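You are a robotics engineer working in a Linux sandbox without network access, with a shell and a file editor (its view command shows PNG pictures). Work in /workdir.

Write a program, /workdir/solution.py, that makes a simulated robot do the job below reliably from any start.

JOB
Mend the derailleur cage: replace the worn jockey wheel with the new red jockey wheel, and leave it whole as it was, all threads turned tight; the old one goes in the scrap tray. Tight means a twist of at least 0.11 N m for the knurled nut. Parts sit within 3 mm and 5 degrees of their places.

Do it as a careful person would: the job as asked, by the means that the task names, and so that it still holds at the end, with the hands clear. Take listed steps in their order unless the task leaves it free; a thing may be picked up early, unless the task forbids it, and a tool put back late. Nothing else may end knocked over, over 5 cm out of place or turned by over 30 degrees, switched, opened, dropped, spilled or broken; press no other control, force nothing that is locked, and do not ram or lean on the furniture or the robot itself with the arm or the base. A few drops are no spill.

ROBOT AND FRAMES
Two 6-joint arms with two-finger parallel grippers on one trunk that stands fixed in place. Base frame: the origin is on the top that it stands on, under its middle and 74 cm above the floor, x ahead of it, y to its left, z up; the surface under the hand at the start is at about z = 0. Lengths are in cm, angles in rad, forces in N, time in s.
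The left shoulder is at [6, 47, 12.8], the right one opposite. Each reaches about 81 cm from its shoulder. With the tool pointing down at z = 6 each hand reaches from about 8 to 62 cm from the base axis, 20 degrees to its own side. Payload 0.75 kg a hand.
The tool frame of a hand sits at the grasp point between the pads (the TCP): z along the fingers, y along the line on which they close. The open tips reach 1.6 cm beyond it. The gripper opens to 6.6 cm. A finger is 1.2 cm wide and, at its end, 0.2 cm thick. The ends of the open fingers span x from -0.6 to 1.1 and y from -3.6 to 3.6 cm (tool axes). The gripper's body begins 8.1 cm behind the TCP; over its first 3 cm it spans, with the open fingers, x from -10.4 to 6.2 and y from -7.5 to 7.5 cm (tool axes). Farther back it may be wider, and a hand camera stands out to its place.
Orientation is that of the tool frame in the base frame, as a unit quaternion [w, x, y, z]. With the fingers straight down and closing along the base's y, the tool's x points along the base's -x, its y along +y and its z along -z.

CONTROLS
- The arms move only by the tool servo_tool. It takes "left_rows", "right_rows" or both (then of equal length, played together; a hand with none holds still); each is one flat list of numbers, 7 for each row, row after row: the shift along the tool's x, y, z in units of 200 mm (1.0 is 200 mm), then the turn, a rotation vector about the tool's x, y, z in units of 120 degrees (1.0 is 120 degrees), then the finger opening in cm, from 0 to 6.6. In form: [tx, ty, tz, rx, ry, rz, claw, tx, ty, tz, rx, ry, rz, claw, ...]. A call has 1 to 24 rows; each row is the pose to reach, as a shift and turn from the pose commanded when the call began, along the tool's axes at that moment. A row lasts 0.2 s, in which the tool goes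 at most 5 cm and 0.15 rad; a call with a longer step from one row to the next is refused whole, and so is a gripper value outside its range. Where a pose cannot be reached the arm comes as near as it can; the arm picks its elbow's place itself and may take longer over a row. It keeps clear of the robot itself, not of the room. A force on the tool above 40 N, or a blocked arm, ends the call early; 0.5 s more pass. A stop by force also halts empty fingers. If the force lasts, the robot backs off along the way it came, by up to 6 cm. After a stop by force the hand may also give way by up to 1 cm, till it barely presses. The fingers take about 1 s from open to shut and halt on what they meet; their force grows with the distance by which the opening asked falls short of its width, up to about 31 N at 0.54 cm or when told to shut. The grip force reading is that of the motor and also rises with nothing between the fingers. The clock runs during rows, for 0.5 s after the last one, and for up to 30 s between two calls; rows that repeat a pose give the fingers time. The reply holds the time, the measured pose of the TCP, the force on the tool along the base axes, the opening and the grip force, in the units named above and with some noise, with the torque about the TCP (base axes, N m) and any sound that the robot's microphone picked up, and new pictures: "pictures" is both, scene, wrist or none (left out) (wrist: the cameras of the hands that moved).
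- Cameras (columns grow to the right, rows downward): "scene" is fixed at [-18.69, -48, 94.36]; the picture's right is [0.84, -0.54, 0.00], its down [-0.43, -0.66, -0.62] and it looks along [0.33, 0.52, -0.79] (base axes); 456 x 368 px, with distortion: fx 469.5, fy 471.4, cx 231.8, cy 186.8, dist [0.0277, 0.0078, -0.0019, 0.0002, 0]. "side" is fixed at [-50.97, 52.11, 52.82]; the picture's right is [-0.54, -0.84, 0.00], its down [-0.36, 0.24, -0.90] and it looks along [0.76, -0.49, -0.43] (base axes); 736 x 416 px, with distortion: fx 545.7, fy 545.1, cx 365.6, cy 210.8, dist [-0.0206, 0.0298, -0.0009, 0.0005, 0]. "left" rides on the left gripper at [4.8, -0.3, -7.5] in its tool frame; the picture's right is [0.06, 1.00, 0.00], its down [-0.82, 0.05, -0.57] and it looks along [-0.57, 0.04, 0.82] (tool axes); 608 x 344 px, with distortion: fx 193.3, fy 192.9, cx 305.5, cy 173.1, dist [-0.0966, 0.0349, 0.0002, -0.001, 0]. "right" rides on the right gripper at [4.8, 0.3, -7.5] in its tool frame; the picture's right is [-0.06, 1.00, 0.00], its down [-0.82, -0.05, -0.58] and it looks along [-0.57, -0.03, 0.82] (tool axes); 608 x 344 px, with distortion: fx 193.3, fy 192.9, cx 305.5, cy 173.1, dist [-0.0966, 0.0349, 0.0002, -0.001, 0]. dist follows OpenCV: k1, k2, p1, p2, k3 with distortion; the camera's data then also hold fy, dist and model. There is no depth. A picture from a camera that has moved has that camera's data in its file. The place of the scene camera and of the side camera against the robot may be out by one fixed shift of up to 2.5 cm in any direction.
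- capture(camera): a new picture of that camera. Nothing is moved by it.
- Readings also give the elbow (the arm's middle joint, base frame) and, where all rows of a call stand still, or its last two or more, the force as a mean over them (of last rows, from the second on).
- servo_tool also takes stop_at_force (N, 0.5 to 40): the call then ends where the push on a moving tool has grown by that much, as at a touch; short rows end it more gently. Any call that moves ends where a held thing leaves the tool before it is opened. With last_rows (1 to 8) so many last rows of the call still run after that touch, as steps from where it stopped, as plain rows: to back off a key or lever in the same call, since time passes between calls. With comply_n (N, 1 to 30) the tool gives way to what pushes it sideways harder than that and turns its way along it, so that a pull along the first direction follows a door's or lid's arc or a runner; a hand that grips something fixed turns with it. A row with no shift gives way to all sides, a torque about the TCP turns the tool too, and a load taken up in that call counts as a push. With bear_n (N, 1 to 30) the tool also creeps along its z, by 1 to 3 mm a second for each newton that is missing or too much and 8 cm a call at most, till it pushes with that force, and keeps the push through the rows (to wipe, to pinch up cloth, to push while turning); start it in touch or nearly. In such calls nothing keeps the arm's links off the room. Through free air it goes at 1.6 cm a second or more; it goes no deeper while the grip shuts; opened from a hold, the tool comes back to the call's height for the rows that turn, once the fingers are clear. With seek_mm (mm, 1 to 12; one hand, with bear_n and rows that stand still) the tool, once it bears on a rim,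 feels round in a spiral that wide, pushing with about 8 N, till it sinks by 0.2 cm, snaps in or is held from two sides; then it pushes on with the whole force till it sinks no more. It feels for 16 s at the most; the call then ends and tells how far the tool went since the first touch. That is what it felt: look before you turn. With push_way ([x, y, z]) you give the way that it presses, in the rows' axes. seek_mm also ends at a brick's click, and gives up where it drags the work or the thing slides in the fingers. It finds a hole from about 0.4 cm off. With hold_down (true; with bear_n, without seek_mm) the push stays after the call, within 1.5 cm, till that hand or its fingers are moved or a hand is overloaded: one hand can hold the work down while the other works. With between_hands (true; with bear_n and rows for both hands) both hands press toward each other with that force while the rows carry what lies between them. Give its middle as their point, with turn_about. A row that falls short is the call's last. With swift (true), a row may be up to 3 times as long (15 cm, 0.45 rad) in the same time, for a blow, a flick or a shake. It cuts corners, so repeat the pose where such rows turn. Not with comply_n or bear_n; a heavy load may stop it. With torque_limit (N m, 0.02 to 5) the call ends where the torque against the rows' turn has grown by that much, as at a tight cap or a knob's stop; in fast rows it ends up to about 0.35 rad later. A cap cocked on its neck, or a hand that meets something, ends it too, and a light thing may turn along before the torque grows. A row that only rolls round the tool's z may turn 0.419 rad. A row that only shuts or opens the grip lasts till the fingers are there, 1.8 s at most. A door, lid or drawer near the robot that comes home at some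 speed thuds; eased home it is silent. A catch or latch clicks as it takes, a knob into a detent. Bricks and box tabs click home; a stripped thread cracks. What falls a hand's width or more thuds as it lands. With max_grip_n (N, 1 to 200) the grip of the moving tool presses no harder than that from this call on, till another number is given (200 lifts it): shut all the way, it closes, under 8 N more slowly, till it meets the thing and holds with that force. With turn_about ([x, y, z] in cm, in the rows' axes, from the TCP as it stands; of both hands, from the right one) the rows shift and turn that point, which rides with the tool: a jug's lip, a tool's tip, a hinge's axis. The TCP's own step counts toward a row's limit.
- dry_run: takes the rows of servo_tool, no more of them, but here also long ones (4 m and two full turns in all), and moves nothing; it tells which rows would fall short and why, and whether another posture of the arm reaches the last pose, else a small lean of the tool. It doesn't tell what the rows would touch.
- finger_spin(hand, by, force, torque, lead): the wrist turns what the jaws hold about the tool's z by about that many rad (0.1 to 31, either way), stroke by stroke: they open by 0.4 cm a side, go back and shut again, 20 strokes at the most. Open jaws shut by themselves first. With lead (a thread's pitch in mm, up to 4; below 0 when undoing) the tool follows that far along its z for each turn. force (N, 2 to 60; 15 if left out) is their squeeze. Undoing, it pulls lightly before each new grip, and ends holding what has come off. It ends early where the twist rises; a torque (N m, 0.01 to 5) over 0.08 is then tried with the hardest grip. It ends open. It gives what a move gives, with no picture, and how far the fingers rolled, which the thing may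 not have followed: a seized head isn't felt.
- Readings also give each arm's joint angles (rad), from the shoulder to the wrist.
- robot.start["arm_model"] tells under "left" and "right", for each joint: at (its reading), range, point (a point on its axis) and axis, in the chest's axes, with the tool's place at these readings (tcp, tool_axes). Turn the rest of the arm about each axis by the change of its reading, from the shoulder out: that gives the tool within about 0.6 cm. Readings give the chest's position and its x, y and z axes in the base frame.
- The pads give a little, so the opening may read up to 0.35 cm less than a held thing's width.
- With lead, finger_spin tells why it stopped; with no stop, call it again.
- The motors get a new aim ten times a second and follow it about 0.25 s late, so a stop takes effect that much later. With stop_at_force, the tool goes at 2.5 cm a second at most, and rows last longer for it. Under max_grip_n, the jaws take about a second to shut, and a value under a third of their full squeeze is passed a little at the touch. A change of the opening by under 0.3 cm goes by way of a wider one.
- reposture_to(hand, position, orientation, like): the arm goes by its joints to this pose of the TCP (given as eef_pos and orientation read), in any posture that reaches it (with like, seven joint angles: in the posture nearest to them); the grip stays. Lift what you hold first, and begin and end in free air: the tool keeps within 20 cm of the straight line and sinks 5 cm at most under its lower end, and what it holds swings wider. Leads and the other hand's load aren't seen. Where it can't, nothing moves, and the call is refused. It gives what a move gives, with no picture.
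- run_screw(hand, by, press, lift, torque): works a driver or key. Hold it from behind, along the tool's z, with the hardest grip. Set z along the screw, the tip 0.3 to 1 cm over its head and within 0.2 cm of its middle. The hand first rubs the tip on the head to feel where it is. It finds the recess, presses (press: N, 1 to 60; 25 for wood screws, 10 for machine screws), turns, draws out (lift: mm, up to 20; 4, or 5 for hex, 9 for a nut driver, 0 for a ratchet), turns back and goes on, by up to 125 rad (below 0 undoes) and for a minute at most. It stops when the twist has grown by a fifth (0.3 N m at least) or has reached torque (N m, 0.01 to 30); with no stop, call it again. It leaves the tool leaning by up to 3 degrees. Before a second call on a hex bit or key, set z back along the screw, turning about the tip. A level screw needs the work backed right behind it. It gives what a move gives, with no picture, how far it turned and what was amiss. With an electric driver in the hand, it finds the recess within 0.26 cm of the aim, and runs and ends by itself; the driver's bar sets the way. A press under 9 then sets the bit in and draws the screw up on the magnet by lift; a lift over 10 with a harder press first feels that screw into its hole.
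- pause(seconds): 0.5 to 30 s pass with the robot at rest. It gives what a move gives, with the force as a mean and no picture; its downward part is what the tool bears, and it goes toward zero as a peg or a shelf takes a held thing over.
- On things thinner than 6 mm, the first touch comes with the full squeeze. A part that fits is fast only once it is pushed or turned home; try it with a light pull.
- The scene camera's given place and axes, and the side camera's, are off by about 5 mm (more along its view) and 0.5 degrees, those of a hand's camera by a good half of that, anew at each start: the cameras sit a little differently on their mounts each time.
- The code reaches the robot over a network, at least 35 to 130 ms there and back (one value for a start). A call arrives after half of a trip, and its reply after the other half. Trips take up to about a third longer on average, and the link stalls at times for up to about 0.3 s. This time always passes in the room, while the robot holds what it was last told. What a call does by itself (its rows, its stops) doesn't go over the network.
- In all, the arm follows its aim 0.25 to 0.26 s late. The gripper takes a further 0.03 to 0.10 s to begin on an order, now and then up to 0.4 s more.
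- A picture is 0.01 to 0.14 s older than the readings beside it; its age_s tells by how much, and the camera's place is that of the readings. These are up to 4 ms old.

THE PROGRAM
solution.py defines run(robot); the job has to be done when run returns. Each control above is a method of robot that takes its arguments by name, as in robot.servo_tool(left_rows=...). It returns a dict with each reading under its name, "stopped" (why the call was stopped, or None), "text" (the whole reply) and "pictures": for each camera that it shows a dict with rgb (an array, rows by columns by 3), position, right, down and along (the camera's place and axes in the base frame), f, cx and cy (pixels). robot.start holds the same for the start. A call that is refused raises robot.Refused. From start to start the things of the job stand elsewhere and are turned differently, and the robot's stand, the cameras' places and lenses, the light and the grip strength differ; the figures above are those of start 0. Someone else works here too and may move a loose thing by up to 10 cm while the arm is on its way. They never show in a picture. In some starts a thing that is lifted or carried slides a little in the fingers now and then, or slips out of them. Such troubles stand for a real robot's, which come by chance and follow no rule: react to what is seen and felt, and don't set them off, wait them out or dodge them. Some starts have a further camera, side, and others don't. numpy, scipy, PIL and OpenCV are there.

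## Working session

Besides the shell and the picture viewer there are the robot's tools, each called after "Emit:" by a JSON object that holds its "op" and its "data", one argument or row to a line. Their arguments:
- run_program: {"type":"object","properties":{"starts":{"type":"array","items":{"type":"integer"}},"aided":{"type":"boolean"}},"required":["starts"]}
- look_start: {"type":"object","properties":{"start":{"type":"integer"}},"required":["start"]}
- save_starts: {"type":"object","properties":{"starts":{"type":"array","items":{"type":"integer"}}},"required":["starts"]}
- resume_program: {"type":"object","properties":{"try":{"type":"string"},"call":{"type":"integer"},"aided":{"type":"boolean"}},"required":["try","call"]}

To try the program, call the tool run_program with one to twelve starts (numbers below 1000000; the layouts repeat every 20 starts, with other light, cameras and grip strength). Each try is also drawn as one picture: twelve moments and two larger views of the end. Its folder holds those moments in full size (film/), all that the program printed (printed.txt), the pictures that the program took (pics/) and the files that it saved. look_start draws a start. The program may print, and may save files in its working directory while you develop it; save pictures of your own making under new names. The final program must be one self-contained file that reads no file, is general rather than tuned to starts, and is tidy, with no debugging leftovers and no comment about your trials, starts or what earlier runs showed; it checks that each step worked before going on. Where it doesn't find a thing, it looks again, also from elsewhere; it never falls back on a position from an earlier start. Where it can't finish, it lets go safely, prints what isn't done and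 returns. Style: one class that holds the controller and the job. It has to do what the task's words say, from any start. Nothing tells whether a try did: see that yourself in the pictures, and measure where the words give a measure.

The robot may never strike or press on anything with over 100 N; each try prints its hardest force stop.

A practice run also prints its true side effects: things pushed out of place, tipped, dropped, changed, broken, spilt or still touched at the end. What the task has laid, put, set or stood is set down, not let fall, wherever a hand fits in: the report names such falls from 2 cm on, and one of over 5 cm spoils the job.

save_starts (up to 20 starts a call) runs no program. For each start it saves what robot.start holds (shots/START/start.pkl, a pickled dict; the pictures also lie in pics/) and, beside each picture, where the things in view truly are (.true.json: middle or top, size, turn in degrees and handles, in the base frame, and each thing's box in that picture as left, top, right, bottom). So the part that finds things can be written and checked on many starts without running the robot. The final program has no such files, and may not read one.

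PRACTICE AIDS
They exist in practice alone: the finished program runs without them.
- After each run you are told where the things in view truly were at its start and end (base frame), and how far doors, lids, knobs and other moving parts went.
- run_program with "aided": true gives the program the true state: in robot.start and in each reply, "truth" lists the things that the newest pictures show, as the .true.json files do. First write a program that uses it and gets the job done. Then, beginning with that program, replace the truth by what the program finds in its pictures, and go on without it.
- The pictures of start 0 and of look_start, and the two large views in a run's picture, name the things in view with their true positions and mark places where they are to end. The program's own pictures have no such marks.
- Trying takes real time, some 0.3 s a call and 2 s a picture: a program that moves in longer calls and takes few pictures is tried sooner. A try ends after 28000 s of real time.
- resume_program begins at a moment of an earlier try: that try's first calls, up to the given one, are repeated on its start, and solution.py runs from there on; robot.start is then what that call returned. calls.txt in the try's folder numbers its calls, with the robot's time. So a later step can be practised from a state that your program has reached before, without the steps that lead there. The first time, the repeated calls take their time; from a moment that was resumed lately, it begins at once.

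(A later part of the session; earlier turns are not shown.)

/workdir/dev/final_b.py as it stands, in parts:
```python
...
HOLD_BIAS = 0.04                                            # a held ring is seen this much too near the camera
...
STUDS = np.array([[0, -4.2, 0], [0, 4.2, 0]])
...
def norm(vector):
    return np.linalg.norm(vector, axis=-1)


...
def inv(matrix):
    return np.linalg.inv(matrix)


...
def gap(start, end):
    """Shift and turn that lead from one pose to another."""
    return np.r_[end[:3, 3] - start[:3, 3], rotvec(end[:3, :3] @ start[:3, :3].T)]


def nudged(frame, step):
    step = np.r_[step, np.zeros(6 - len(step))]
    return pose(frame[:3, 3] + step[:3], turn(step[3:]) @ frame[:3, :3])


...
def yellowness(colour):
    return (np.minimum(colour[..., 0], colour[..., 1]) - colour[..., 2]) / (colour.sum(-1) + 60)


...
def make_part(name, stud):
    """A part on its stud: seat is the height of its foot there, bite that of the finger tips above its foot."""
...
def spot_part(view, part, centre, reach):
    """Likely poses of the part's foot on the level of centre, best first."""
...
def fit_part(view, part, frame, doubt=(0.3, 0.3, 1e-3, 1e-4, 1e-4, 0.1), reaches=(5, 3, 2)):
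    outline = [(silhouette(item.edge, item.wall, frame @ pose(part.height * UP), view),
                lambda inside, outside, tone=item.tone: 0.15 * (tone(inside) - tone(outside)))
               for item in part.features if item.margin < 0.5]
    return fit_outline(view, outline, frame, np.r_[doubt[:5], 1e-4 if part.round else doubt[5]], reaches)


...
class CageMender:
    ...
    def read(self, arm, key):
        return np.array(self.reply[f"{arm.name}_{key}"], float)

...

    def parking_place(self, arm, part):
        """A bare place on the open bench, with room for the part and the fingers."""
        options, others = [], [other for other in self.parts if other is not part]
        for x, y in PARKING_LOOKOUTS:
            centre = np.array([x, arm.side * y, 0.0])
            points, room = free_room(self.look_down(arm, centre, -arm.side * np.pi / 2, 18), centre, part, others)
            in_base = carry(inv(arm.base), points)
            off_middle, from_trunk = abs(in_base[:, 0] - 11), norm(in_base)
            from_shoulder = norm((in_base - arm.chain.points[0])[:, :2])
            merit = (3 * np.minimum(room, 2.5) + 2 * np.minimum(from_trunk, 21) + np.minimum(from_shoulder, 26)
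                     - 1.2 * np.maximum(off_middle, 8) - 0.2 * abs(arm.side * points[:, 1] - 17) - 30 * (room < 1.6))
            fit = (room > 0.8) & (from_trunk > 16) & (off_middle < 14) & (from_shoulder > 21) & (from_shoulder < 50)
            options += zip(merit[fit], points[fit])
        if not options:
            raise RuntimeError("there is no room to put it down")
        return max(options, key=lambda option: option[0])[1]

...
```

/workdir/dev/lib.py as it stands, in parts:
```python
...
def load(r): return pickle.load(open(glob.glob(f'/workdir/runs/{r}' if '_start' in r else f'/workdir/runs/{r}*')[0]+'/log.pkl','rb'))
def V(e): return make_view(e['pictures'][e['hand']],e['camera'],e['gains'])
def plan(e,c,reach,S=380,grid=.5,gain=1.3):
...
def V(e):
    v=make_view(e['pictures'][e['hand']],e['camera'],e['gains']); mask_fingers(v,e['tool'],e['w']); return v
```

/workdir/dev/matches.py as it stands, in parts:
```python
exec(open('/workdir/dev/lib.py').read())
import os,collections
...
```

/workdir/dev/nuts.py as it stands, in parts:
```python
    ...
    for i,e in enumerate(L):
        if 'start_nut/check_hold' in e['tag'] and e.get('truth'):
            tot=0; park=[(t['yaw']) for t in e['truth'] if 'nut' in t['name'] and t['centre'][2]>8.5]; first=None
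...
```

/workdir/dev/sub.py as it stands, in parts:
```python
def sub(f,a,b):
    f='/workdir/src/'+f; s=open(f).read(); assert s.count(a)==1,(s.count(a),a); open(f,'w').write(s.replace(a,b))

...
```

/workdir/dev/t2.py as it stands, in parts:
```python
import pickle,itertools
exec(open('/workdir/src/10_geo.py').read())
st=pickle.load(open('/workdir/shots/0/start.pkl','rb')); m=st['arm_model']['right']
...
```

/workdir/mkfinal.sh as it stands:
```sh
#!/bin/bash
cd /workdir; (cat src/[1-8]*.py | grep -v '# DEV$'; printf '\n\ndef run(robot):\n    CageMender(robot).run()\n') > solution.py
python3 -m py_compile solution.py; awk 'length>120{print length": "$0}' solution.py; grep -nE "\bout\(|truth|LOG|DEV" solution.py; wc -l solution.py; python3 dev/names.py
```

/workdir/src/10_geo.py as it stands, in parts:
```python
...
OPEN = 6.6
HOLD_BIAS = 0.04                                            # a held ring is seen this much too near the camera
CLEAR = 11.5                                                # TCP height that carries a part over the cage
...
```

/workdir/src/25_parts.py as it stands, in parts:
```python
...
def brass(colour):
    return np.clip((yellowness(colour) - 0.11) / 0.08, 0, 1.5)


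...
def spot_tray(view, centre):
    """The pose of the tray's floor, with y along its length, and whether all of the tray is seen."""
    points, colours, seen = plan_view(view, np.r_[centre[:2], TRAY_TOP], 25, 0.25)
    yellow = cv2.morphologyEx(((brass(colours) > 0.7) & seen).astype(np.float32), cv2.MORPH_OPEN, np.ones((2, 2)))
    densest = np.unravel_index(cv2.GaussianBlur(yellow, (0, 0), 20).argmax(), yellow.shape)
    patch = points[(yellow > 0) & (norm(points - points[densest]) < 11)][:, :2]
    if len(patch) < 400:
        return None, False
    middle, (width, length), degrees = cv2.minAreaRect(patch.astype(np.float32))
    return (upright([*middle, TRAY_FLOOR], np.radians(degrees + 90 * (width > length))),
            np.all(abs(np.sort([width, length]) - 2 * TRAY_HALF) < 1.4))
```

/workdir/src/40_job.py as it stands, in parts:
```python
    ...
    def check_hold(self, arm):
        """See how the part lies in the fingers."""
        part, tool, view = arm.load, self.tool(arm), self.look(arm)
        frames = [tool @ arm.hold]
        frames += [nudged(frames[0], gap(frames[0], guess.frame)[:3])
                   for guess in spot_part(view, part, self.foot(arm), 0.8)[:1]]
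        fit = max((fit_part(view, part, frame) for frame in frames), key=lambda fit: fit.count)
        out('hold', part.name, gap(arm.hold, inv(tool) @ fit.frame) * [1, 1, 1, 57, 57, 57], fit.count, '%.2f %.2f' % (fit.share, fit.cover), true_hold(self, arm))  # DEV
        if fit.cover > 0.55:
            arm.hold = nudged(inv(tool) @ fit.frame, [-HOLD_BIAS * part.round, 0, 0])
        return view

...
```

```bash
cd /workdir && cat > /tmp/a.py <<'E'
exec(open('/workdir/dev/lib.py').read())
old=brass
new=lambda colour: np.interp(yellowness(colour),[0,.11,.23],[0,.5,2])
H={0:[],1:[]}; FP={0:[0,0],1:[0,0]}; nv=0
for d in sorted(glob.glob('/workdir/runs/05[23]_start*/log.pkl')):
    L=pickle.load(open(d,'rb')); o=np.mean([t['centre'] for t in L[0]['truth'] if 'nut' in t['name']],0)*[1,1,0]
    P=[e for e in L[1:] if e.get('pictures')]
    for k,brass in enumerate((old,new)):
        part=make_part('nut',STUDS[0])
        for e in P:
            nuts=[t['centre']-o for t in e.get('truth') or [] if 'nut' in t['name'] and 'centre' in t]
            if 'start_nut/check_hold' in e['tag']:
                v=V(e); T=e['tool']; fr=[T@e['hold']]
                fr+=[nudged(fr[0],gap(fr[0],g.frame)[:3]) for g in spot_part(v,part,fr[0][:3,3],.8)[:1]]
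                f=max((fit_part(v,part,x) for x in fr),key=lambda f:f.count); t=min(nuts,key=lambda n:norm(n-T[:3,3]))
                used=T@nudged(inv(T)@f.frame,[-HOLD_BIAS,0,0]) if f.cover>.55 else fr[0]
                H[k].append([*(used[:3,3]-t)[:2],f.cover,f.cover>.55])
            elif 'parking_place' in e['tag'] and P.index(e)%2 if False else 'parking_place' in e['tag']:
                nv+=k
                for g in spot_part(V(e),part,np.array([4,-18,.75]),16):
                    if g.match>.6: FP[k][int(min([norm((n-g.frame[:3,3])[:2]) for n in nuts]+[9])>1)]+=1
for k in H: a=np.array(H[k]); print(k,len(a),'mean',a.mean(0),'sd',a.std(0),'max',abs(a).max(0),'true/false finds',FP[k],nv)
E
python3 /tmp/a.py
```

```text
0 41 mean [-0.01  0.02  0.53  0.27] sd [0.08 0.04 0.08 0.44] max [0.25 0.12 0.83 1.  ] true/false finds [373, 19] 345
1 41 mean [-0.06  0.02  0.8   0.98] sd [0.04 0.04 0.13 0.15] max [0.16 0.1  1.   1.  ] true/false finds [465, 17] 345
```

```bash
cd /workdir && cat > /tmp/e.py <<'E'
exec(open('/workdir/dev/sub.py').read())
sub('25_parts.py','''    return np.clip((yellowness(colour) - 0.11) / 0.08, 0, 1.5)''','''    """Rises slowly up to the yellow of wood, so that gleaming brass still stands out from the bench."""
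    return np.interp(yellowness(colour), [0, 0.11, 0.23], [0, 0.5, 2])''')
sub('25_parts.py','''((brass(colours) > 0.7) & seen)''','''((brass(colours) > 1.2) & seen)''')
sub('40_job.py','''[-HOLD_BIAS * part.round, 0, 0]''','''[-HOLD_BIAS * (part.width > 2), 0, 0]''')
sub('10_geo.py','''# a held ring is seen this much too near the camera''','''# a wide held ring is seen this much too near the camera''')
E
python3 /tmp/e.py; grep -n "brass" src/*.py | cut -c1-120; ./mkfinal.sh && cp solution.py dev/final_c.py
```

```text
src/20_vis.py:203:    def brass_seen(jig):
src/20_vis.py:207:    return max((upright(best[1], best[2] + flip) @ pose(-middle) for flip in (0, np.pi)), key=brass_se
src/25_parts.py:5:def brass(colour):
src/25_parts.py:6:    """Rises slowly up to the yellow of wood, so that gleaming brass still stands out from the bench."
src/25_parts.py:47:        "nut": (7.12, 1.08, 1.9, 0.3, [feature(ring(origin, 0.92), brass, 1.08)]),
src/25_parts.py:131:    yellow = cv2.morphologyEx(((brass(colours) > 1.2) & seen).astype(np.float32), cv2.MORPH_OPEN, np
1251 solution.py
```

Emit:
{"op": "run_program", "data": {
  "starts": [12015,12100,12202,12305,12408,12511,12612,12716,12818,12919,13006,13107]
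}}

```text
start 12015: the simulator could not run this start; take another

start 12100: the program ran to its end; ended at 1609 s after 1167 calls; force stops 0; side effects: none; picture: runs/061_start12100/film.png
truly, at the start (base frame, cm): red jockey wheel middle [12.0, 4.2, 5.4], turned -90.0 degrees; bearing seal middle [12.0, 4.2, 6.0], turned -90.0 degrees; red jockey wheel middle [10.4, -23.2, 2.2], turned -62.0 degrees; bearing seal middle [12.0, -4.2, 6.0], turned -90.0 degrees; dust cover middle [12.0, -4.2, 6.4], turned -90.0 degrees; cage plate middle [12.0, 0.0, 7.3], turned -90.0 degrees; knurled nut middle [12.0, 4.2, 7.7], turned -90.0 degrees; knurled nut middle [12.0, -4.2, 7.7], turned -90.0 degrees; worn jockey wheel middle [12.0, -4.2, 5.4], turned -90.0 degrees; scrap tray top [12.0, 28.0, 0.4], turned -90.0 degrees; leaflet middle [43.2, -1.1, 13.3], turned -88.0 degrees; oil can middle [49.8, 43.0, 9.3], turned -104.0 degrees; wheel rest middle [10.4, -23.2, 0.9], turned -62.0 degrees; scrap tray middle [12.0, 28.0, 1.5], turned -90.0 degrees
truly, at the end (base frame, cm): red jockey wheel middle [12.0, 4.2, 5.4], turned -90.0 degrees; bearing seal middle [12.0, 4.2, 6.0], turned -90.0 degrees; dust cover middle [12.0, 4.2, 6.4], turned -90.0 degrees; red jockey wheel middle [12.0, -4.2, 5.4], turned -137.0 degrees; bearing seal middle [12.0, -4.2, 6.0], turned -91.0 degrees; dust cover middle [12.0, -4.2, 6.4], turned -90.0 degrees; cage plate middle [12.0, 0.0, 7.3], turned -89.0 degrees; knurled nut middle [12.0, 4.2, 7.7], turned 9.0 degrees; knurled nut middle [12.0, -4.2, 7.7], turned -28.0 degrees; worn jockey wheel middle [12.2, 28.1, 0.8], turned -90.0 degrees; scrap tray top [12.0, 28.0, 0.4], turned -90.0 degrees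; scrap tray middle [12.0, 28.0, 1.5], turned -90.0 degrees; wheel rest middle [10.4, -23.2, 0.9], turned -62.0 degrees; leaflet middle [43.2, -1.1, 13.3], turned -88.0 degrees; oil can middle [49.8, 43.0, 9.3], turned -104.0 degrees; masking tape middle [52.2, -43.0, 1.3], turned -76.0 degrees
The cage is mended.

start 12202: the program ran to its end; ended at 1530 s after 1143 calls; force stops 0; side effects: none; picture: runs/061_start12202/film.png
truly, at the start (base frame, cm): red jockey wheel middle [12.0, 4.2, 5.4], turned -90.0 degrees; bearing seal middle [12.0, 4.2, 6.0], turned -90.0 degrees; dust cover middle [12.0, 4.2, 6.4], turned -90.0 degrees; red jockey wheel middle [16.7, -26.3, 2.2], turned -97.0 degrees; bearing seal middle [12.0, -4.2, 6.0], turned -90.0 degrees; cage plate middle [12.0, 0.0, 7.3], turned -90.0 degrees; knurled nut middle [12.0, 4.2, 7.7], turned -90.0 degrees; knurled nut middle [12.0, -4.2, 7.7], turned -90.0 degrees; worn jockey wheel middle [12.0, -4.2, 5.4], turned -90.0 degrees; scrap tray top [12.0, 28.0, 0.4], turned -90.0 degrees; leaflet middle [41.5, -12.0, 13.3], turned -78.0 degrees; oil can middle [49.8, 43.1, 9.3], turned -104.0 degrees; scrap tray middle [12.0, 28.0, 1.5], turned -90.0 degrees; wheel rest middle [16.7, -26.3, 0.9], turned -97.0 degrees
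truly, at the end (base frame, cm): red jockey wheel middle [12.0, 4.2, 5.4], turned -90.0 degrees; bearing seal middle [12.0, 4.2, 6.0], turned -90.0 degrees; dust cover middle [12.0, 4.2, 6.4], turned -90.0 degrees; red jockey wheel middle [12.0, -4.2, 5.4], turned -127.0 degrees; bearing seal middle [12.0, -4.2, 6.0], turned -90.0 degrees; cage plate middle [12.0, -0.1, 7.3], turned -90.0 degrees; knurled nut middle [12.0, 4.2, 7.6], turned -67.0 degrees; knurled nut middle [12.0, -4.2, 7.6], turned -85.0 degrees; worn jockey wheel middle [12.4, 28.2, 0.8], turned -90.0 degrees; scrap tray top [12.0, 27.9, 0.4], turned -90.0 degrees; wheel rest middle [16.7, -26.3, 0.9], turned -97.0 degrees; scrap tray middle [12.0, 27.9, 1.5], turned -90.0 degrees; leaflet middle [41.5, -12.0, 13.3], turned -78.0 degrees; oil can middle [49.8, 43.1, 9.3], turned -104.0 degrees; masking tape middle [52.2, -43.0, 1.3], turned -76.0 degrees
The cage is mended.

start 12305: the program ran to its end; ended at 1573 s after 1112 calls; force stops 0; side effects: none; picture: runs/061_start12305/film.png
truly, at the start (base frame, cm): red jockey wheel middle [12.0, -0.8, 5.4], turned -90.0 degrees; bearing seal middle [12.0, -0.8, 6.0], turned -90.0 degrees; red jockey wheel middle [5.5, -17.8, 2.2], turned -53.0 degrees; bearing seal middle [12.0, -9.2, 6.0], turned -90.0 degrees; cage plate middle [12.0, -5.0, 7.3], turned -90.0 degrees; knurled nut middle [12.0, -0.8, 7.7], turned -90.0 degrees; knurled nut middle [12.0, -9.2, 7.7], turned -90.0 degrees; worn jockey wheel middle [12.0, -9.2, 5.4], turned -90.0 degrees; scrap tray top [12.0, 23.0, 0.4], turned -90.0 degrees; leaflet middle [45.4, -9.8, 13.3], turned -99.0 degrees; scrap tray middle [12.0, 23.0, 1.5], turned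 -90.0 degrees; oil can middle [49.8, 38.1, 9.3], turned -104.0 degrees; wheel rest middle [5.5, -17.8, 0.9], turned -53.0 degrees; masking tape middle [52.2, -48.0, 1.3], turned -76.0 degrees
truly, at the end (base frame, cm): red jockey wheel middle [12.0, -0.8, 5.4], turned -90.0 degrees; bearing seal middle [12.0, -0.8, 6.0], turned -90.0 degrees; dust cover middle [12.0, -0.8, 6.4], turned -90.0 degrees; red jockey wheel middle [12.0, -9.2, 5.4], turned -128.0 degrees; bearing seal middle [12.0, -9.2, 6.0], turned -89.0 degrees; dust cover middle [12.0, -9.2, 6.4], turned -90.0 degrees; cage plate middle [12.1, -5.0, 7.3], turned -90.0 degrees; knurled nut middle [12.0, -0.8, 7.6], turned -87.0 degrees; knurled nut middle [12.0, -9.2, 7.6], turned -110.0 degrees; worn jockey wheel middle [12.2, 23.0, 0.8], turned -90.0 degrees; scrap tray top [12.0, 23.0, 0.4], turned -90.0 degrees; scrap tray middle [12.0, 23.0, 1.5], turned -90.0 degrees; wheel rest middle [5.5, -17.8, 0.9], turned -53.0 degrees; leaflet middle [45.4, -9.8, 13.3], turned -99.0 degrees; oil can middle [49.8, 38.1, 9.3], turned -104.0 degrees
The cage is mended.

start 12408: the simulator could not run this start; take another

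start 12511: the program ran to its end; ended at 1602 s after 1187 calls; force stops 0; side effects: none; picture: runs/061_start12511/film.png
truly, at the start (base frame, cm): red jockey wheel middle [12.0, 4.2, 5.4], turned -90.0 degrees; bearing seal middle [12.0, 4.2, 6.0], turned -90.0 degrees; red jockey wheel middle [12.6, -25.2, 2.2], turned -98.0 degrees; bearing seal middle [12.0, -4.2, 6.0], turned -90.0 degrees; cage plate middle [12.0, 0.0, 7.3], turned -90.0 degrees; knurled nut middle [12.0, 4.2, 7.7], turned -90.0 degrees; knurled nut middle [12.0, -4.2, 7.7], turned -90.0 degrees; worn jockey wheel middle [12.0, -4.2, 5.4], turned -90.0 degrees; scrap tray top [12.0, 28.0, 0.4], turned -90.0 degrees; oil can middle [49.8, 43.0, 9.3], turned -104.0 degrees; masking tape middle [52.2, -43.0, 1.3], turned -76.0 degrees; wheel rest middle [12.6, -25.2, 0.9], turned -98.0 degrees; scrap tray middle [12.0, 28.0, 1.5], turned -90.0 degrees
truly, at the end (base frame, cm): red jockey wheel middle [12.0, 4.2, 5.4], turned -90.0 degrees; bearing seal middle [12.0, 4.2, 6.0], turned -90.0 degrees; dust cover middle [12.0, 4.2, 6.4], turned -90.0 degrees; red jockey wheel middle [12.0, -4.2, 5.4], turned -129.0 degrees; bearing seal middle [12.0, -4.2, 6.0], turned -88.0 degrees; dust cover middle [12.0, -4.2, 6.4], turned -90.0 degrees; cage plate middle [12.0, -0.1, 7.3], turned -90.0 degrees; knurled nut middle [12.0, 4.2, 7.7], turned -49.0 degrees; knurled nut middle [12.0, -4.2, 7.7], turned -47.0 degrees; worn jockey wheel middle [12.4, 28.0, 0.8], turned -90.0 degrees; scrap tray top [12.0, 27.6, 0.4], turned -90.0 degrees; scrap tray middle [12.0, 27.6, 1.5], turned -90.0 degrees; wheel rest middle [12.6, -25.2, 0.9], turned -98.0 degrees; leaflet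 middle [40.4, -1.2, 13.3], turned -71.0 degrees; oil can middle [49.8, 43.0, 9.3], turned -104.0 degrees; masking tape middle [52.2, -43.0, 1.3], turned -76.0 degrees
Trouble while trying to put the cage plate on: the cage plate slipped out of the fingers.
The cage is mended.

start 12612: the program ran to its end; ended at 1575 s after 1160 calls; force stops 0; side effects: none; picture: runs/061_start12612/film.png
truly, at the start (base frame, cm): red jockey wheel middle [12.0, 4.2, 5.4], turned -90.0 degrees; bearing seal middle [12.0, 4.2, 6.0], turned -90.0 degrees; red jockey wheel middle [19.5, -23.5, 2.2], turned -92.0 degrees; bearing seal middle [12.0, -4.2, 6.0], turned -90.0 degrees; cage plate middle [12.0, 0.0, 7.3], turned -90.0 degrees; knurled nut middle [12.0, 4.2, 7.7], turned -90.0 degrees; knurled nut middle [12.0, -4.2, 7.7], turned -90.0 degrees; worn jockey wheel middle [12.0, -4.2, 5.4], turned -90.0 degrees; scrap tray top [12.0, 28.0, 0.4], turned -90.0 degrees; masking tape middle [52.2, -43.0, 1.3], turned -76.0 degrees; oil can middle [49.8, 43.0, 9.3], turned -104.0 degrees; scrap tray middle [12.0, 28.0, 1.5], turned -90.0 degrees; wheel rest middle [19.5, -23.5, 0.9], turned -92.0 degrees; leaflet middle [44.8, -0.6, 13.3], turned -82.0 degrees
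truly, at the end (base frame, cm): red jockey wheel middle [12.0, 4.2, 5.4], turned -90.0 degrees; bearing seal middle [12.0, 4.2, 6.0], turned -90.0 degrees; dust cover middle [12.0, 4.2, 6.4], turned -90.0 degrees; red jockey wheel middle [12.0, -4.2, 5.4], turned -122.0 degrees; bearing seal middle [12.0, -4.2, 6.0], turned 138.0 degrees; dust cover middle [12.0, -4.2, 6.4], turned -90.0 degrees; cage plate middle [12.0, -0.1, 7.3], turned -90.0 degrees; knurled nut middle [12.0, 4.2, 7.6], turned -83.0 degrees; knurled nut middle [12.0, -4.2, 7.6], turned -57.0 degrees; worn jockey wheel middle [12.3, 28.3, 0.8], turned -90.0 degrees; scrap tray top [12.0, 28.0, 0.4], turned -90.0 degrees; scrap tray middle [12.0, 28.0, 1.5], turned -90.0 degrees; wheel rest middle [19.5, -23.5, 0.9], turned -92.0 degrees; oil can middle [49.8, 43.0, 9.3], turned -104.0 degrees; leaflet middle [44.8, -0.6, 13.3], turned -82.0 degrees; masking tape middle [52.2, -43.0, 1.3], turned -76.0 degrees
Trouble while trying to put the bearing seal on: the bearing seal slipped out of the fingers.
The cage is mended.

start 12716: the program ran to its end; ended at 1490 s after 1123 calls; force stops 0; side effects: none; picture: runs/061_start12716/film.png
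truly, at the start (base frame, cm): red jockey wheel middle [12.0, 4.2, 5.4], turned -90.0 degrees; bearing seal middle [12.0, 4.2, 6.0], turned -90.0 degrees; red jockey wheel middle [15.4, -20.2, 2.2], turned -124.0 degrees; bearing seal middle [12.0, -4.2, 6.0], turned -90.0 degrees; cage plate middle [12.0, 0.0, 7.3], turned -90.0 degrees; knurled nut middle [12.0, 4.2, 7.7], turned -90.0 degrees; knurled nut middle [12.0, -4.2, 7.7], turned -90.0 degrees; worn jockey wheel middle [12.0, -4.2, 5.4], turned -90.0 degrees; scrap tray top [12.0, 28.0, 0.4], turned -90.0 degrees; leaflet middle [37.2, -10.3, 13.3], turned -87.0 degrees; wheel rest middle [15.4, -20.2, 0.9], turned -124.0 degrees; oil can middle [49.8, 43.0, 9.3], turned -104.0 degrees; scrap tray middle [12.0, 28.0, 1.5], turned -90.0 degrees
truly, at the end (base frame, cm): red jockey wheel middle [12.0, 4.2, 5.4], turned -90.0 degrees; bearing seal middle [12.0, 4.2, 6.0], turned -90.0 degrees; dust cover middle [12.0, 4.2, 6.4], turned -90.0 degrees; red jockey wheel middle [12.0, -4.2, 5.4], turned 132.0 degrees; bearing seal middle [12.0, -4.2, 6.0], turned -91.0 degrees; dust cover middle [12.0, -4.2, 6.4], turned -90.0 degrees; cage plate middle [12.0, -0.1, 7.3], turned -90.0 degrees; knurled nut middle [12.0, 4.2, 7.7], turned -2.0 degrees; knurled nut middle [12.0, -4.2, 7.7], turned -19.0 degrees; worn jockey wheel middle [12.2, 28.1, 0.8], turned -90.0 degrees; scrap tray top [12.0, 28.0, 0.4], turned -90.0 degrees; scrap tray middle [12.0, 28.0, 1.5], turned -90.0 degrees; wheel rest middle [15.4, -20.2, 0.9], turned -124.0 degrees; leaflet middle [37.2, -10.3, 13.3], turned -87.0 degrees; oil can middle [49.8, 43.0, 9.3], turned -104.0 degrees; masking tape middle [52.2, -43.0, 1.3], turned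 -76.0 degrees
The cage is mended.

start 12818: the program ran to its end; ended at 1475 s after 1060 calls; force stops 0; side effects: none; picture: runs/061_start12818/film.png
truly, at the start (base frame, cm): red jockey wheel middle [12.0, 4.2, 5.4], turned -90.0 degrees; bearing seal middle [12.0, 4.2, 6.0], turned -90.0 degrees; red jockey wheel middle [22.1, -25.8, 2.2], turned -97.0 degrees; bearing seal middle [12.0, -4.2, 6.0], turned -90.0 degrees; cage plate middle [12.0, 0.0, 7.3], turned -90.0 degrees; knurled nut middle [12.0, 4.2, 7.7], turned -90.0 degrees; knurled nut middle [12.0, -4.2, 7.7], turned -90.0 degrees; worn jockey wheel middle [12.0, -4.2, 5.4], turned -90.0 degrees; scrap tray top [12.0, 28.0, 0.4], turned -90.0 degrees; leaflet middle [40.5, 6.7, 13.3], turned -76.0 degrees; oil can middle [49.8, 43.0, 9.3], turned -104.0 degrees; scrap tray middle [12.0, 28.0, 1.5], turned -90.0 degrees; wheel rest middle [22.1, -25.8, 0.9], turned -97.0 degrees
truly, at the end (base frame, cm): red jockey wheel middle [12.0, 4.2, 5.4], turned -90.0 degrees; bearing seal middle [12.0, 4.2, 6.0], turned -90.0 degrees; dust cover middle [12.0, 4.2, 6.4], turned -90.0 degrees; red jockey wheel middle [12.0, -4.2, 5.4], turned -142.0 degrees; bearing seal middle [12.0, -4.2, 6.0], turned -89.0 degrees; dust cover middle [12.0, -4.2, 6.4], turned -90.0 degrees; cage plate middle [12.0, 0.0, 7.3], turned -89.0 degrees; knurled nut middle [12.0, 4.2, 7.6], turned -67.0 degrees; knurled nut middle [12.0, -4.2, 7.6], turned -77.0 degrees; worn jockey wheel middle [12.4, 28.1, 0.8], turned -90.0 degrees; scrap tray top [12.0, 28.0, 0.4], turned -90.0 degrees; wheel rest middle [22.1, -25.8, 0.9], turned -97.0 degrees; scrap tray middle [12.0, 28.0, 1.5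], turned -90.0 degrees; leaflet middle [40.5, 6.7, 13.3], turned -76.0 degrees; oil can middle [49.8, 43.0, 9.3], turned -104.0 degrees; masking tape middle [52.2, -43.0, 1.3], turned -76.0 degrees
The cage is mended.

start 12919: the program ran to its end; ended at 1563 s after 1162 calls; force stops 0; side effects: none; picture: runs/061_start12919/film.png
truly, at the start (base frame, cm): red jockey wheel middle [12.0, 4.2, 5.4], turned -90.0 degrees; bearing seal middle [12.0, 4.2, 6.0], turned -90.0 degrees; red jockey wheel middle [11.1, -18.8, 2.2], turned -118.0 degrees; bearing seal middle [12.0, -4.2, 6.0], turned -90.0 degrees; cage plate middle [12.0, 0.0, 7.3], turned -90.0 degrees; knurled nut middle [12.0, 4.2, 7.7], turned -90.0 degrees; knurled nut middle [12.0, -4.2, 7.7], turned -90.0 degrees; worn jockey wheel middle [12.0, -4.2, 5.4], turned -90.0 degrees; scrap tray top [12.0, 28.0, 0.4], turned -90.0 degrees; leaflet middle [39.8, -8.0, 13.3], turned -103.0 degrees; oil can middle [49.8, 43.0, 9.3], turned -104.0 degrees; scrap tray middle [12.0, 28.0, 1.5], turned -90.0 degrees; wheel rest middle [11.1, -18.8, 0.9], turned -118.0 degrees
truly, at the end (base frame, cm): red jockey wheel middle [12.0, 4.2, 5.4], turned -90.0 degrees; bearing seal middle [12.0, 4.2, 6.0], turned -90.0 degrees; dust cover middle [12.0, 4.2, 6.4], turned -90.0 degrees; red jockey wheel middle [12.0, -4.2, 5.4], turned 107.0 degrees; bearing seal middle [12.0, -4.2, 6.0], turned 46.0 degrees; dust cover middle [12.0, -4.2, 6.4], turned -90.0 degrees; cage plate middle [11.9, -0.1, 7.3], turned -90.0 degrees; knurled nut middle [12.0, 4.2, 7.7], turned -12.0 degrees; knurled nut middle [12.0, -4.2, 7.7], turned -20.0 degrees; worn jockey wheel middle [12.4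, 28.1, 0.8], turned -90.0 degrees; scrap tray top [12.0, 28.0, 0.4], turned -90.0 degrees; scrap tray middle [12.0, 28.0, 1.5], turned -90.0 degrees; wheel rest middle [11.1, -18.8, 0.9], turned -118.0 degrees; leaflet middle [39.8, -8.0, 13.3], turned -103.0 degrees; oil can middle [49.8, 43.0, 9.3], turned -104.0 degrees; masking tape middle [52.2, -43.0, 1.3], turned -76.0 degrees
Trouble while trying to put the new wheel on: the new wheel slipped out of the fingers.
Trouble while trying to put the bearing seal on: the bearing seal slipped out of the fingers.
The cage is mended.

start 13006: the program ran to its end; ended at 1425 s after 1075 calls; force stops 0; side effects: none; picture: runs/061_start13006/film.png
truly, at the start (base frame, cm): red jockey wheel middle [12.0, 4.2, 5.4], turned -90.0 degrees; bearing seal middle [12.0, 4.2, 6.0], turned -90.0 degrees; red jockey wheel middle [1.7, -15.5, 2.2], turned -55.0 degrees; bearing seal middle [12.0, -4.2, 6.0], turned -90.0 degrees; cage plate middle [12.0, 0.0, 7.3], turned -90.0 degrees; knurled nut middle [12.0, 4.2, 7.7], turned -90.0 degrees; knurled nut middle [12.0, -4.2, 7.7], turned -90.0 degrees; worn jockey wheel middle [12.0, -4.2, 5.4], turned -90.0 degrees; scrap tray top [12.0, 28.0, 0.4], turned -90.0 degrees; oil can middle [49.8, 43.0, 9.3], turned -104.0 degrees; masking tape middle [52.2, -43.0, 1.3], turned -76.0 degrees; scrap tray middle [12.0, 28.0, 1.5], turned -90.0 degrees; leaflet middle [39.4, -5.9, 13.3], turned -100.0 degrees
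truly, at the end (base frame, cm): red jockey wheel middle [12.0, 4.2, 5.4], turned -90.0 degrees; bearing seal middle [12.0, 4.2, 6.0], turned -90.0 degrees; dust cover middle [12.0, 4.2, 6.4], turned -90.0 degrees; red jockey wheel middle [12.0, -4.2, 5.4], turned -131.0 degrees; bearing seal middle [12.0, -4.2, 6.0], turned -90.0 degrees; cage plate middle [12.0, -0.1, 7.3], turned -90.0 degrees; knurled nut middle [12.0, 4.2, 7.7], turned -16.0 degrees; knurled nut middle [12.0, -4.2, 7.6], turned -65.0 degrees; worn jockey wheel middle [12.2, 28.1, 0.8], turned -90.0 degrees; scrap tray top [12.0, 28.0, 0.4], turned -90.0 degrees; scrap tray middle [12.0, 28.0, 1.5], turned -90.0 degrees; wheel rest middle [1.7, -15.5, 0.9], turned -55.0 degrees; leaflet middle [39.4, -5.9, 13.3], turned -100.0 degrees; oil can middle [49.8, 43.0, 9.3], turned -104.0 degrees; masking tape middle [52.2, -43.0, 1.3], turned -76.0 degrees
The cage is mended.

start 13107: the program ran to its end; ended at 1458 s after 1049 calls; force stops 0; side effects: none; picture: runs/061_start13107/film.png
truly, at the start (base frame, cm): red jockey wheel middle [12.0, -0.8, 5.4], turned -90.0 degrees; bearing seal middle [12.0, -0.8, 6.0], turned -90.0 degrees; red jockey wheel middle [16.5, -24.2, 2.2], turned -67.0 degrees; bearing seal middle [12.0, -9.2, 6.0], turned -90.0 degrees; cage plate middle [12.0, -5.0, 7.3], turned -90.0 degrees; knurled nut middle [12.0, -0.8, 7.7], turned -90.0 degrees; knurled nut middle [12.0, -9.2, 7.7], turned -90.0 degrees; worn jockey wheel middle [12.0, -9.2, 5.4], turned -90.0 degrees; scrap tray top [12.0, 23.0, 0.4], turned -90.0 degrees; leaflet middle [42.8, -12.8, 13.3], turned -76.0 degrees; wheel rest middle [16.5, -24.2, 0.9], turned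 -67.0 degrees; scrap tray middle [12.0, 23.0, 1.5], turned -90.0 degrees; oil can middle [49.8, 38.1, 9.3], turned -104.0 degrees
truly, at the end (base frame, cm): red jockey wheel middle [12.0, -0.8, 5.4], turned -90.0 degrees; bearing seal middle [12.0, -0.8, 6.0], turned -90.0 degrees; dust cover middle [12.0, -0.8, 6.4], turned -90.0 degrees; red jockey wheel middle [12.0, -9.2, 5.4], turned -127.0 degrees; bearing seal middle [12.0, -9.2, 6.0], turned -90.0 degrees; cage plate middle [12.0, -5.0, 7.3], turned -90.0 degrees; knurled nut middle [12.0, -0.8, 7.6], turned -58.0 degrees; knurled nut middle [12.0, -9.2, 7.6], turned -70.0 degrees; worn jockey wheel middle [12.3, 23.1, 0.8], turned -91.0 degrees; scrap tray top [12.0, 22.9, 0.4], turned -90.0 degrees; wheel rest middle [16.5, -24.2, 0.9], turned -67.0 degrees; scrap tray middle [12.0, 22.9, 1.5], turned -90.0 degrees; leaflet middle [42.8, -12.8, 13.3], turned -76.0 degrees; oil can middle [49.8, 38.1, 9.3], turned -104.0 degrees
The cage is mended.
```

```bash
cd /workdir && cmp solution.py dev/final_c.py && echo same && wc -l solution.py && ls runs | grep 061 && ls runs/061_start12202 && ls runs/061_start12202/pics | tail -40
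```

```text
same
1251 solution.py
060_start10610
061_start12100
061_start12202
061_start12305
061_start12511
061_start12612
061_start12716
061_start12818
061_start12919
061_start13006
061_start13107
calls.txt
film
film.png
pics
printed.txt
solution.py
688_right.json
688_right.png
692_right.json
692_right.png
715_right.json
715_right.png
718_right.json
718_right.png
721_right.json
721_right.png
725_right.json
725_right.png
734_right.json
734_right.png
738_right.json
738_right.png
759_right.json
759_right.png
762_right.json
762_right.png
766_right.json
766_right.png
769_right.json
769_right.png
781_right.json
781_right.png
785_right.json
785_right.png
803_right.json
803_right.png
807_right.json
807_right.png
810_right.json
810_right.png
813_right.json
813_right.png
825_right.json
825_right.png
829_right.json
829_right.png
```

```bash
cd /workdir && grep -nE "open\(|imwrite|np\.save|np\.load|pickle|truth|TODO|debug" solution.py; grep -nE "^class |^def " solution.py; sed -n 1,60p solution.py
```

```text
55:def turn(vector):
59:def rotvec(matrix):
63:def norm(vector):
67:def pose(place=(0, 0, 0), axes=np.eye(3)):
74:def upright(place, yaw=0.0):
78:def hanging(place, yaw=0.0):
83:def inv(matrix):
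87:def carry(frame, points):
91:def gap(start, end):
96:def nudged(frame, step):
101:def yaw_of(frame):
105:def wrapped(angle, period=2 * np.pi):
109:def beyond_board(points):
115:def beyond_derailleur(points):
119:def crossing(lines):
125:def forward(chain, angles):
139:def inverse(chain, goal, angles):
150:def sag(chain, angles):
156:def make_view(picture, camera, gains):
164:def camera_pose(picture):
168:def project(view, points):
180:def in_frame(view, pixels, margin=4):
184:def sample(image, pixels):
189:def colours_at(view, points):
193:def plan_view(view, centre, reach, cell):
202:def warmth(colour):
206:def yellowness(colour):
210:def redness(colour):
214:def is_wood(colour):
218:def board_edge(inside, outside):
222:def screw_edge(inside, outside):
227:def black_edge(inside, outside):
232:def straight(start, end, outward, count):
239:def ring(centre, radius, count=36):
246:def silhouette(edge, height, frame, view):
254:def board_outline(view):
263:def finger_outline(opening):
269:def mask_fingers(view, tool, opening):
278:def find_edges(image, pixels, normals, reach, rate):
301:def fit_outline(view, outline, frame, doubt, reaches):
335:def find_board(view, centre):
363:def brass(colour):
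368:def green(colour):
372:def red(colour):
376:def brown(colour):
380:def pale(colour):
384:def dark(colour):
388:def feature(edge, tone, wall=0.0, margin=0.2):
393:def plate_features():
401:def make_part(name, stud):
421:def beside(part, alongs, outwards):
426:def hemmed_in(part, place, yaw):
433:def spot_part(view, part, centre, reach):
462:def fit_part(view, part, frame, doubt=(0.3, 0.3, 1e-3, 1e-4, 1e-4, 0.1), reaches=(5, 3, 2)):
469:def free_room(view, centre, part, others):
486:def spot_tray(view, centre):
499:class CageMender:
1250:def run(robot):
"""Mend a derailleur cage: swap its worn jockey wheel for the new red one.

Lengths are in cm and poses are 4 x 4 matrices. Unless said otherwise they are
given in the jig frame: its origin is on the table under the middle of the cage,
y runs along the cage and z points up.
"""
from types import SimpleNamespace as Record

import cv2
import numpy as np
from scipy.spatial.transform import Rotation

UP = np.array([0.0, 0.0, 1.0])
JOINTS = [0, 1, 3, 4, 5, 6]
FRICTION = np.array([4.3, 10., 6.5, 0.7, 0.5, 4.5]) * 1e-3  # rad by which a joint trails its aim
SAG = np.array([0, 20 / 45, 9 / 30, 0, 0, 0]) * 1e-3        # rad for each cm of overhang
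TIP = 1.63                                                  # finger tips beyond the TCP
OPEN = 6.6
HOLD_BIAS = 0.04                                            # a wide held ring is seen this much too near the camera
CLEAR = 11.5                                                # TCP height that carries a part over the cage

# Edges of one finger in the tool frame, with y counted from its pad: start, end, free side.
FINGER_EDGES = [
    ([0.80, 0.0, 1.60], [-0.12, 0.0, 1.60], [0, -1, 0]),
    ([-0.15, 0.003, 1.60], [-2.30, 0.599, -4.36], [0, -1, 0]),
    ([0.84, 0.308, 1.49], [1.65, 1.913, -2.36], [0, 1, 0]),
    ([-1.72, 2.502, -4.85], [-1.22, 2.311, -3.68], [0, -1, 0]),
    ([2.505, 1.53, -4.375], [2.555, 2.66, -4.33], [0, 0, 1]),
]

# The gripper's body is a cross as seen from above: points along its bars, in the tool frame.
BODY = [[x, 0, 0] for x in (-10.4, -8, -5, -2, 3, 6.2)] + [[x, y, 0] for x in (-1, 1) for y in (-7.5, -4, 4, 7.5)]

BOARD_X, BOARD_Y, BOARD_TOP, BOARD_BEVEL = (-4.0, 8.5), (-8.0, 11.5), 1.5, 0.15
SCREW_INSET, SCREW_RADIUS, SCREW_TOP = 1.2, 0.38, 1.53
STUDS = np.array([[0, -4.2, 0], [0, 4.2, 0]])
# The derailleur as seen from above: x, y and radius of discs that cover it.
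DERAILLEUR = np.array([[0, -4.2, 2.7], [0, 0, 1.3], [0, 4.2, 2.7], [3.2, 6.2, 1.4], [5.8, 8.0, 1.6]])
STUD_SHOULDER, STUD_TOP, PITCH = 6.7, 7.75, 0.1
SNUG, TIGHT = 0.08, 0.16  # N m; tight has a margin over the 0.11 asked for
REST_TOP = 1.8
TRAY_HALF, TRAY_FLOOR, TRAY_TOP = np.array([5.0, 6.5]), 0.4, 3.0

# Places to look from, as the left arm takes them; the right arm mirrors them.
LOOKOUTS = [(4, 20), (4, 5), (8, 30), (14, 10), (-2, 26), (4, -8)]
PARKING_LOOKOUTS = [(0, 22), (8, 26), (8, 16)]
CALIBRATION_POSES = [  # x, y, z, yaw, opening
    (0, 2, 12, 0, 4.5), (0, -4, 12, 0.3, OPEN), (1, 4, 12, -0.8, 3.0),
    (2, 9, 12, -1.5, OPEN), (2, 3, 16, -1.5, 4.5), (0, 9, 12, -0.4, OPEN),
]


# ---------------------------------------------------------------- geometry

def turn(vector):
    return Rotation.from_rotvec(vector).as_matrix()


def rotvec(matrix):
    return Rotation.from_matrix(matrix).as_rotvec()
```

```bash
cd /workdir && cat > /tmp/cov.py <<'EOF'
import json,glob,cv2,numpy as np
rows=[]
for s,y0 in ((12202,0),(13006,0),(13107,-5)):
    fs=sorted(glob.glob(f'runs/061_start{s}/pics/*_right.json'),key=lambda f:int(f.split('/')[-1].split('_')[0]))
    ims=[]
    for f in fs:
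        j=json.load(open(f))
        p=j['position']; a=j['along']
        if a[0]>0.4 and 17.5<p[2]<21.5:
            ims.append((f,np.round(p,1)))
    print(s,[(f.split('/')[-1][:3],list(p)) for f,p in ims][-24:])
EOF
python3 /tmp/cov.py; for s in 12202 13006 13107; do echo == $s; cat runs/061_start$s/printed.txt | tail -5; cmp solution.py runs/061_start$s/solution.py; done
```

```text
12202 [('034', [np.float64(7.2), np.float64(-2.1), np.float64(19.3)]), ('036', [np.float64(7.3), np.float64(5.0), np.float64(19.1)]), ('046', [np.float64(7.7), np.float64(-10.6), np.float64(19.3)]), ('052', [np.float64(9.6), np.float64(-0.1), np.float64(21.2)]), ('082', [np.float64(7.4), np.float64(-4.2), np.float64(18.8)]), ('276', [np.float64(7.3), np.float64(4.2), np.float64(19.0)]), ('511', [np.float64(7.4), np.float64(-4.2), np.float64(18.7)]), ('522', [np.float64(7.4), np.float64(-4.3), np.float64(18.5)]), ('546', [np.float64(7.4), np.float64(-4.1), np.float64(18.8)]), ('559', [np.float64(7.5), np.float64(-4.4), np.float64(18.6)]), ('636', [np.float64(7.4), np.float64(-4.1), np.float64(17.9)]), ('659', [np.float64(9.9), np.float64(-4.2), np.float64(18.8)]), ('692', [np.float64(7.5), np.float64(-4.2), np.float64(17.9)]), ('715', [np.float64(10.2), np.float64(-4.2), np.float64(18.9)]), ('738', [np.float64(7.4), np.float64(-4.1), np.float64(18.1)]), ('759', [np.float64(10.2), np.float64(-4.3), np.float64(18.7)]), ('803', [np.float64(10.2), np.float64(0.0), np.float64(19.0)])]
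13006 [('034', [np.float64(7.8), np.float64(-2.5), np.float64(19.4)]), ('036', [np.float64(7.9), np.float64(4.9), np.float64(19.4)]), ('046', [np.float64(8.5), np.float64(-11.1), np.float64(19.6)]), ('052', [np.float64(10.5), np.float64(-0.4), np.float64(21.3)]), ('082', [np.float64(8.1), np.float64(-4.5), np.float64(18.7)]), ('256', [np.float64(7.9), np.float64(3.8), np.float64(18.8)]), ('473', [np.float64(8.2), np.float64(-4.4), np.float64(19.0)]), ('484', [np.float64(8.1), np.float64(-4.5), np.float64(18.7)]), ('507', [np.float64(8.2), np.float64(-4.5), np.float64(18.9)]), ('513', [np.float64(8.0), np.float64(-4.6), np.float64(18.4)]), ('591', [np.float64(8.1), np.float64(-4.4), np.float64(18.0)]), ('612', [np.float64(10.7), np.float64(-4.6), np.float64(18.9)]), ('640', [np.float64(8.1), np.float64(-4.6), np.float64(17.9)]), ('668', [np.float64(11.1), np.float64(-4.7), np.float64(18.9)]), ('692', [np.float64(8.4), np.float64(-4.7), np.float64(17.9)]), ('706', [np.float64(11.0), np.float64(-4.5), np.float64(18.9)]), ('767', [np.float64(11.0), np.float64(-0.3), np.float64(19.0)])]
13107 [('034', [np.float64(7.5), np.float64(-7.4), np.float64(19.6)]), ('036', [np.float64(7.8), np.float64(0.2), np.float64(19.3)]), ('039', [np.float64(10.0), np.float64(-12.4), np.float64(19.2)]), ('046', [np.float64(7.7), np.float64(-15.8), np.float64(19.5)]), ('052', [np.float64(9.6), np.float64(-5.1), np.float64(21.3)]), ('082', [np.float64(7.3), np.float64(-9.2), np.float64(18.9)]), ('258', [np.float64(7.6), np.float64(-0.7), np.float64(19.2)]), ('468', [np.float64(7.4), np.float64(-9.2), np.float64(18.8)]), ('480', [np.float64(7.5), np.float64(-9.4), np.float64(18.7)]), ('505', [np.float64(7.7), np.float64(-9.0), np.float64(18.9)]), ('519', [np.float64(7.7), np.float64(-9.4), np.float64(18.4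)]), ('595', [np.float64(7.5), np.float64(-9.2), np.float64(18.0)]), ('621', [np.float64(9.9), np.float64(-9.3), np.float64(18.8)]), ('648', [np.float64(7.7), np.float64(-9.3), np.float64(17.9)]), ('674', [np.float64(10.0), np.float64(-9.3), np.float64(18.9)]), ('700', [np.float64(7.7), np.float64(-9.0), np.float64(18.2)]), ('736', [np.float64(10.1), np.float64(-9.3), np.float64(18.8)]), ('774', [np.float64(10.2), np.float64(-5.1), np.float64(18.8)])]
== 12202
The cage is mended.
== 13006
The cage is mended.
== 13107
The cage is mended.
```

```bash
cd /workdir && cat > /tmp/cov.py <<'EOF'
import cv2,numpy as np
sets={12202:(52,659,715,759,803),13006:(52,612,668,706,767),13107:(52,621,674,736,774)}
rows=[]
for s,ns in sets.items():
    r=[]
    for n in ns:
        im=cv2.imread(f'runs/061_start{s}/pics/{n:03d}_right.png')
        c=im[0:110,245:365] if n not in (ns[0],ns[-1]) else im[0:220,185:425]
        c=cv2.resize(c,(360,330),interpolation=cv2.INTER_CUBIC)
        cv2.putText(c,f'{s}:{n}',(4,322),0,0.6,(0,255,255),2)
        r.append(c)
    rows.append(np.hstack(r))
cv2.imwrite('/tmp/cover_check_061.png',np.vstack(rows))
EOF
python3 /tmp/cov.py
```

```text
(no output)
```

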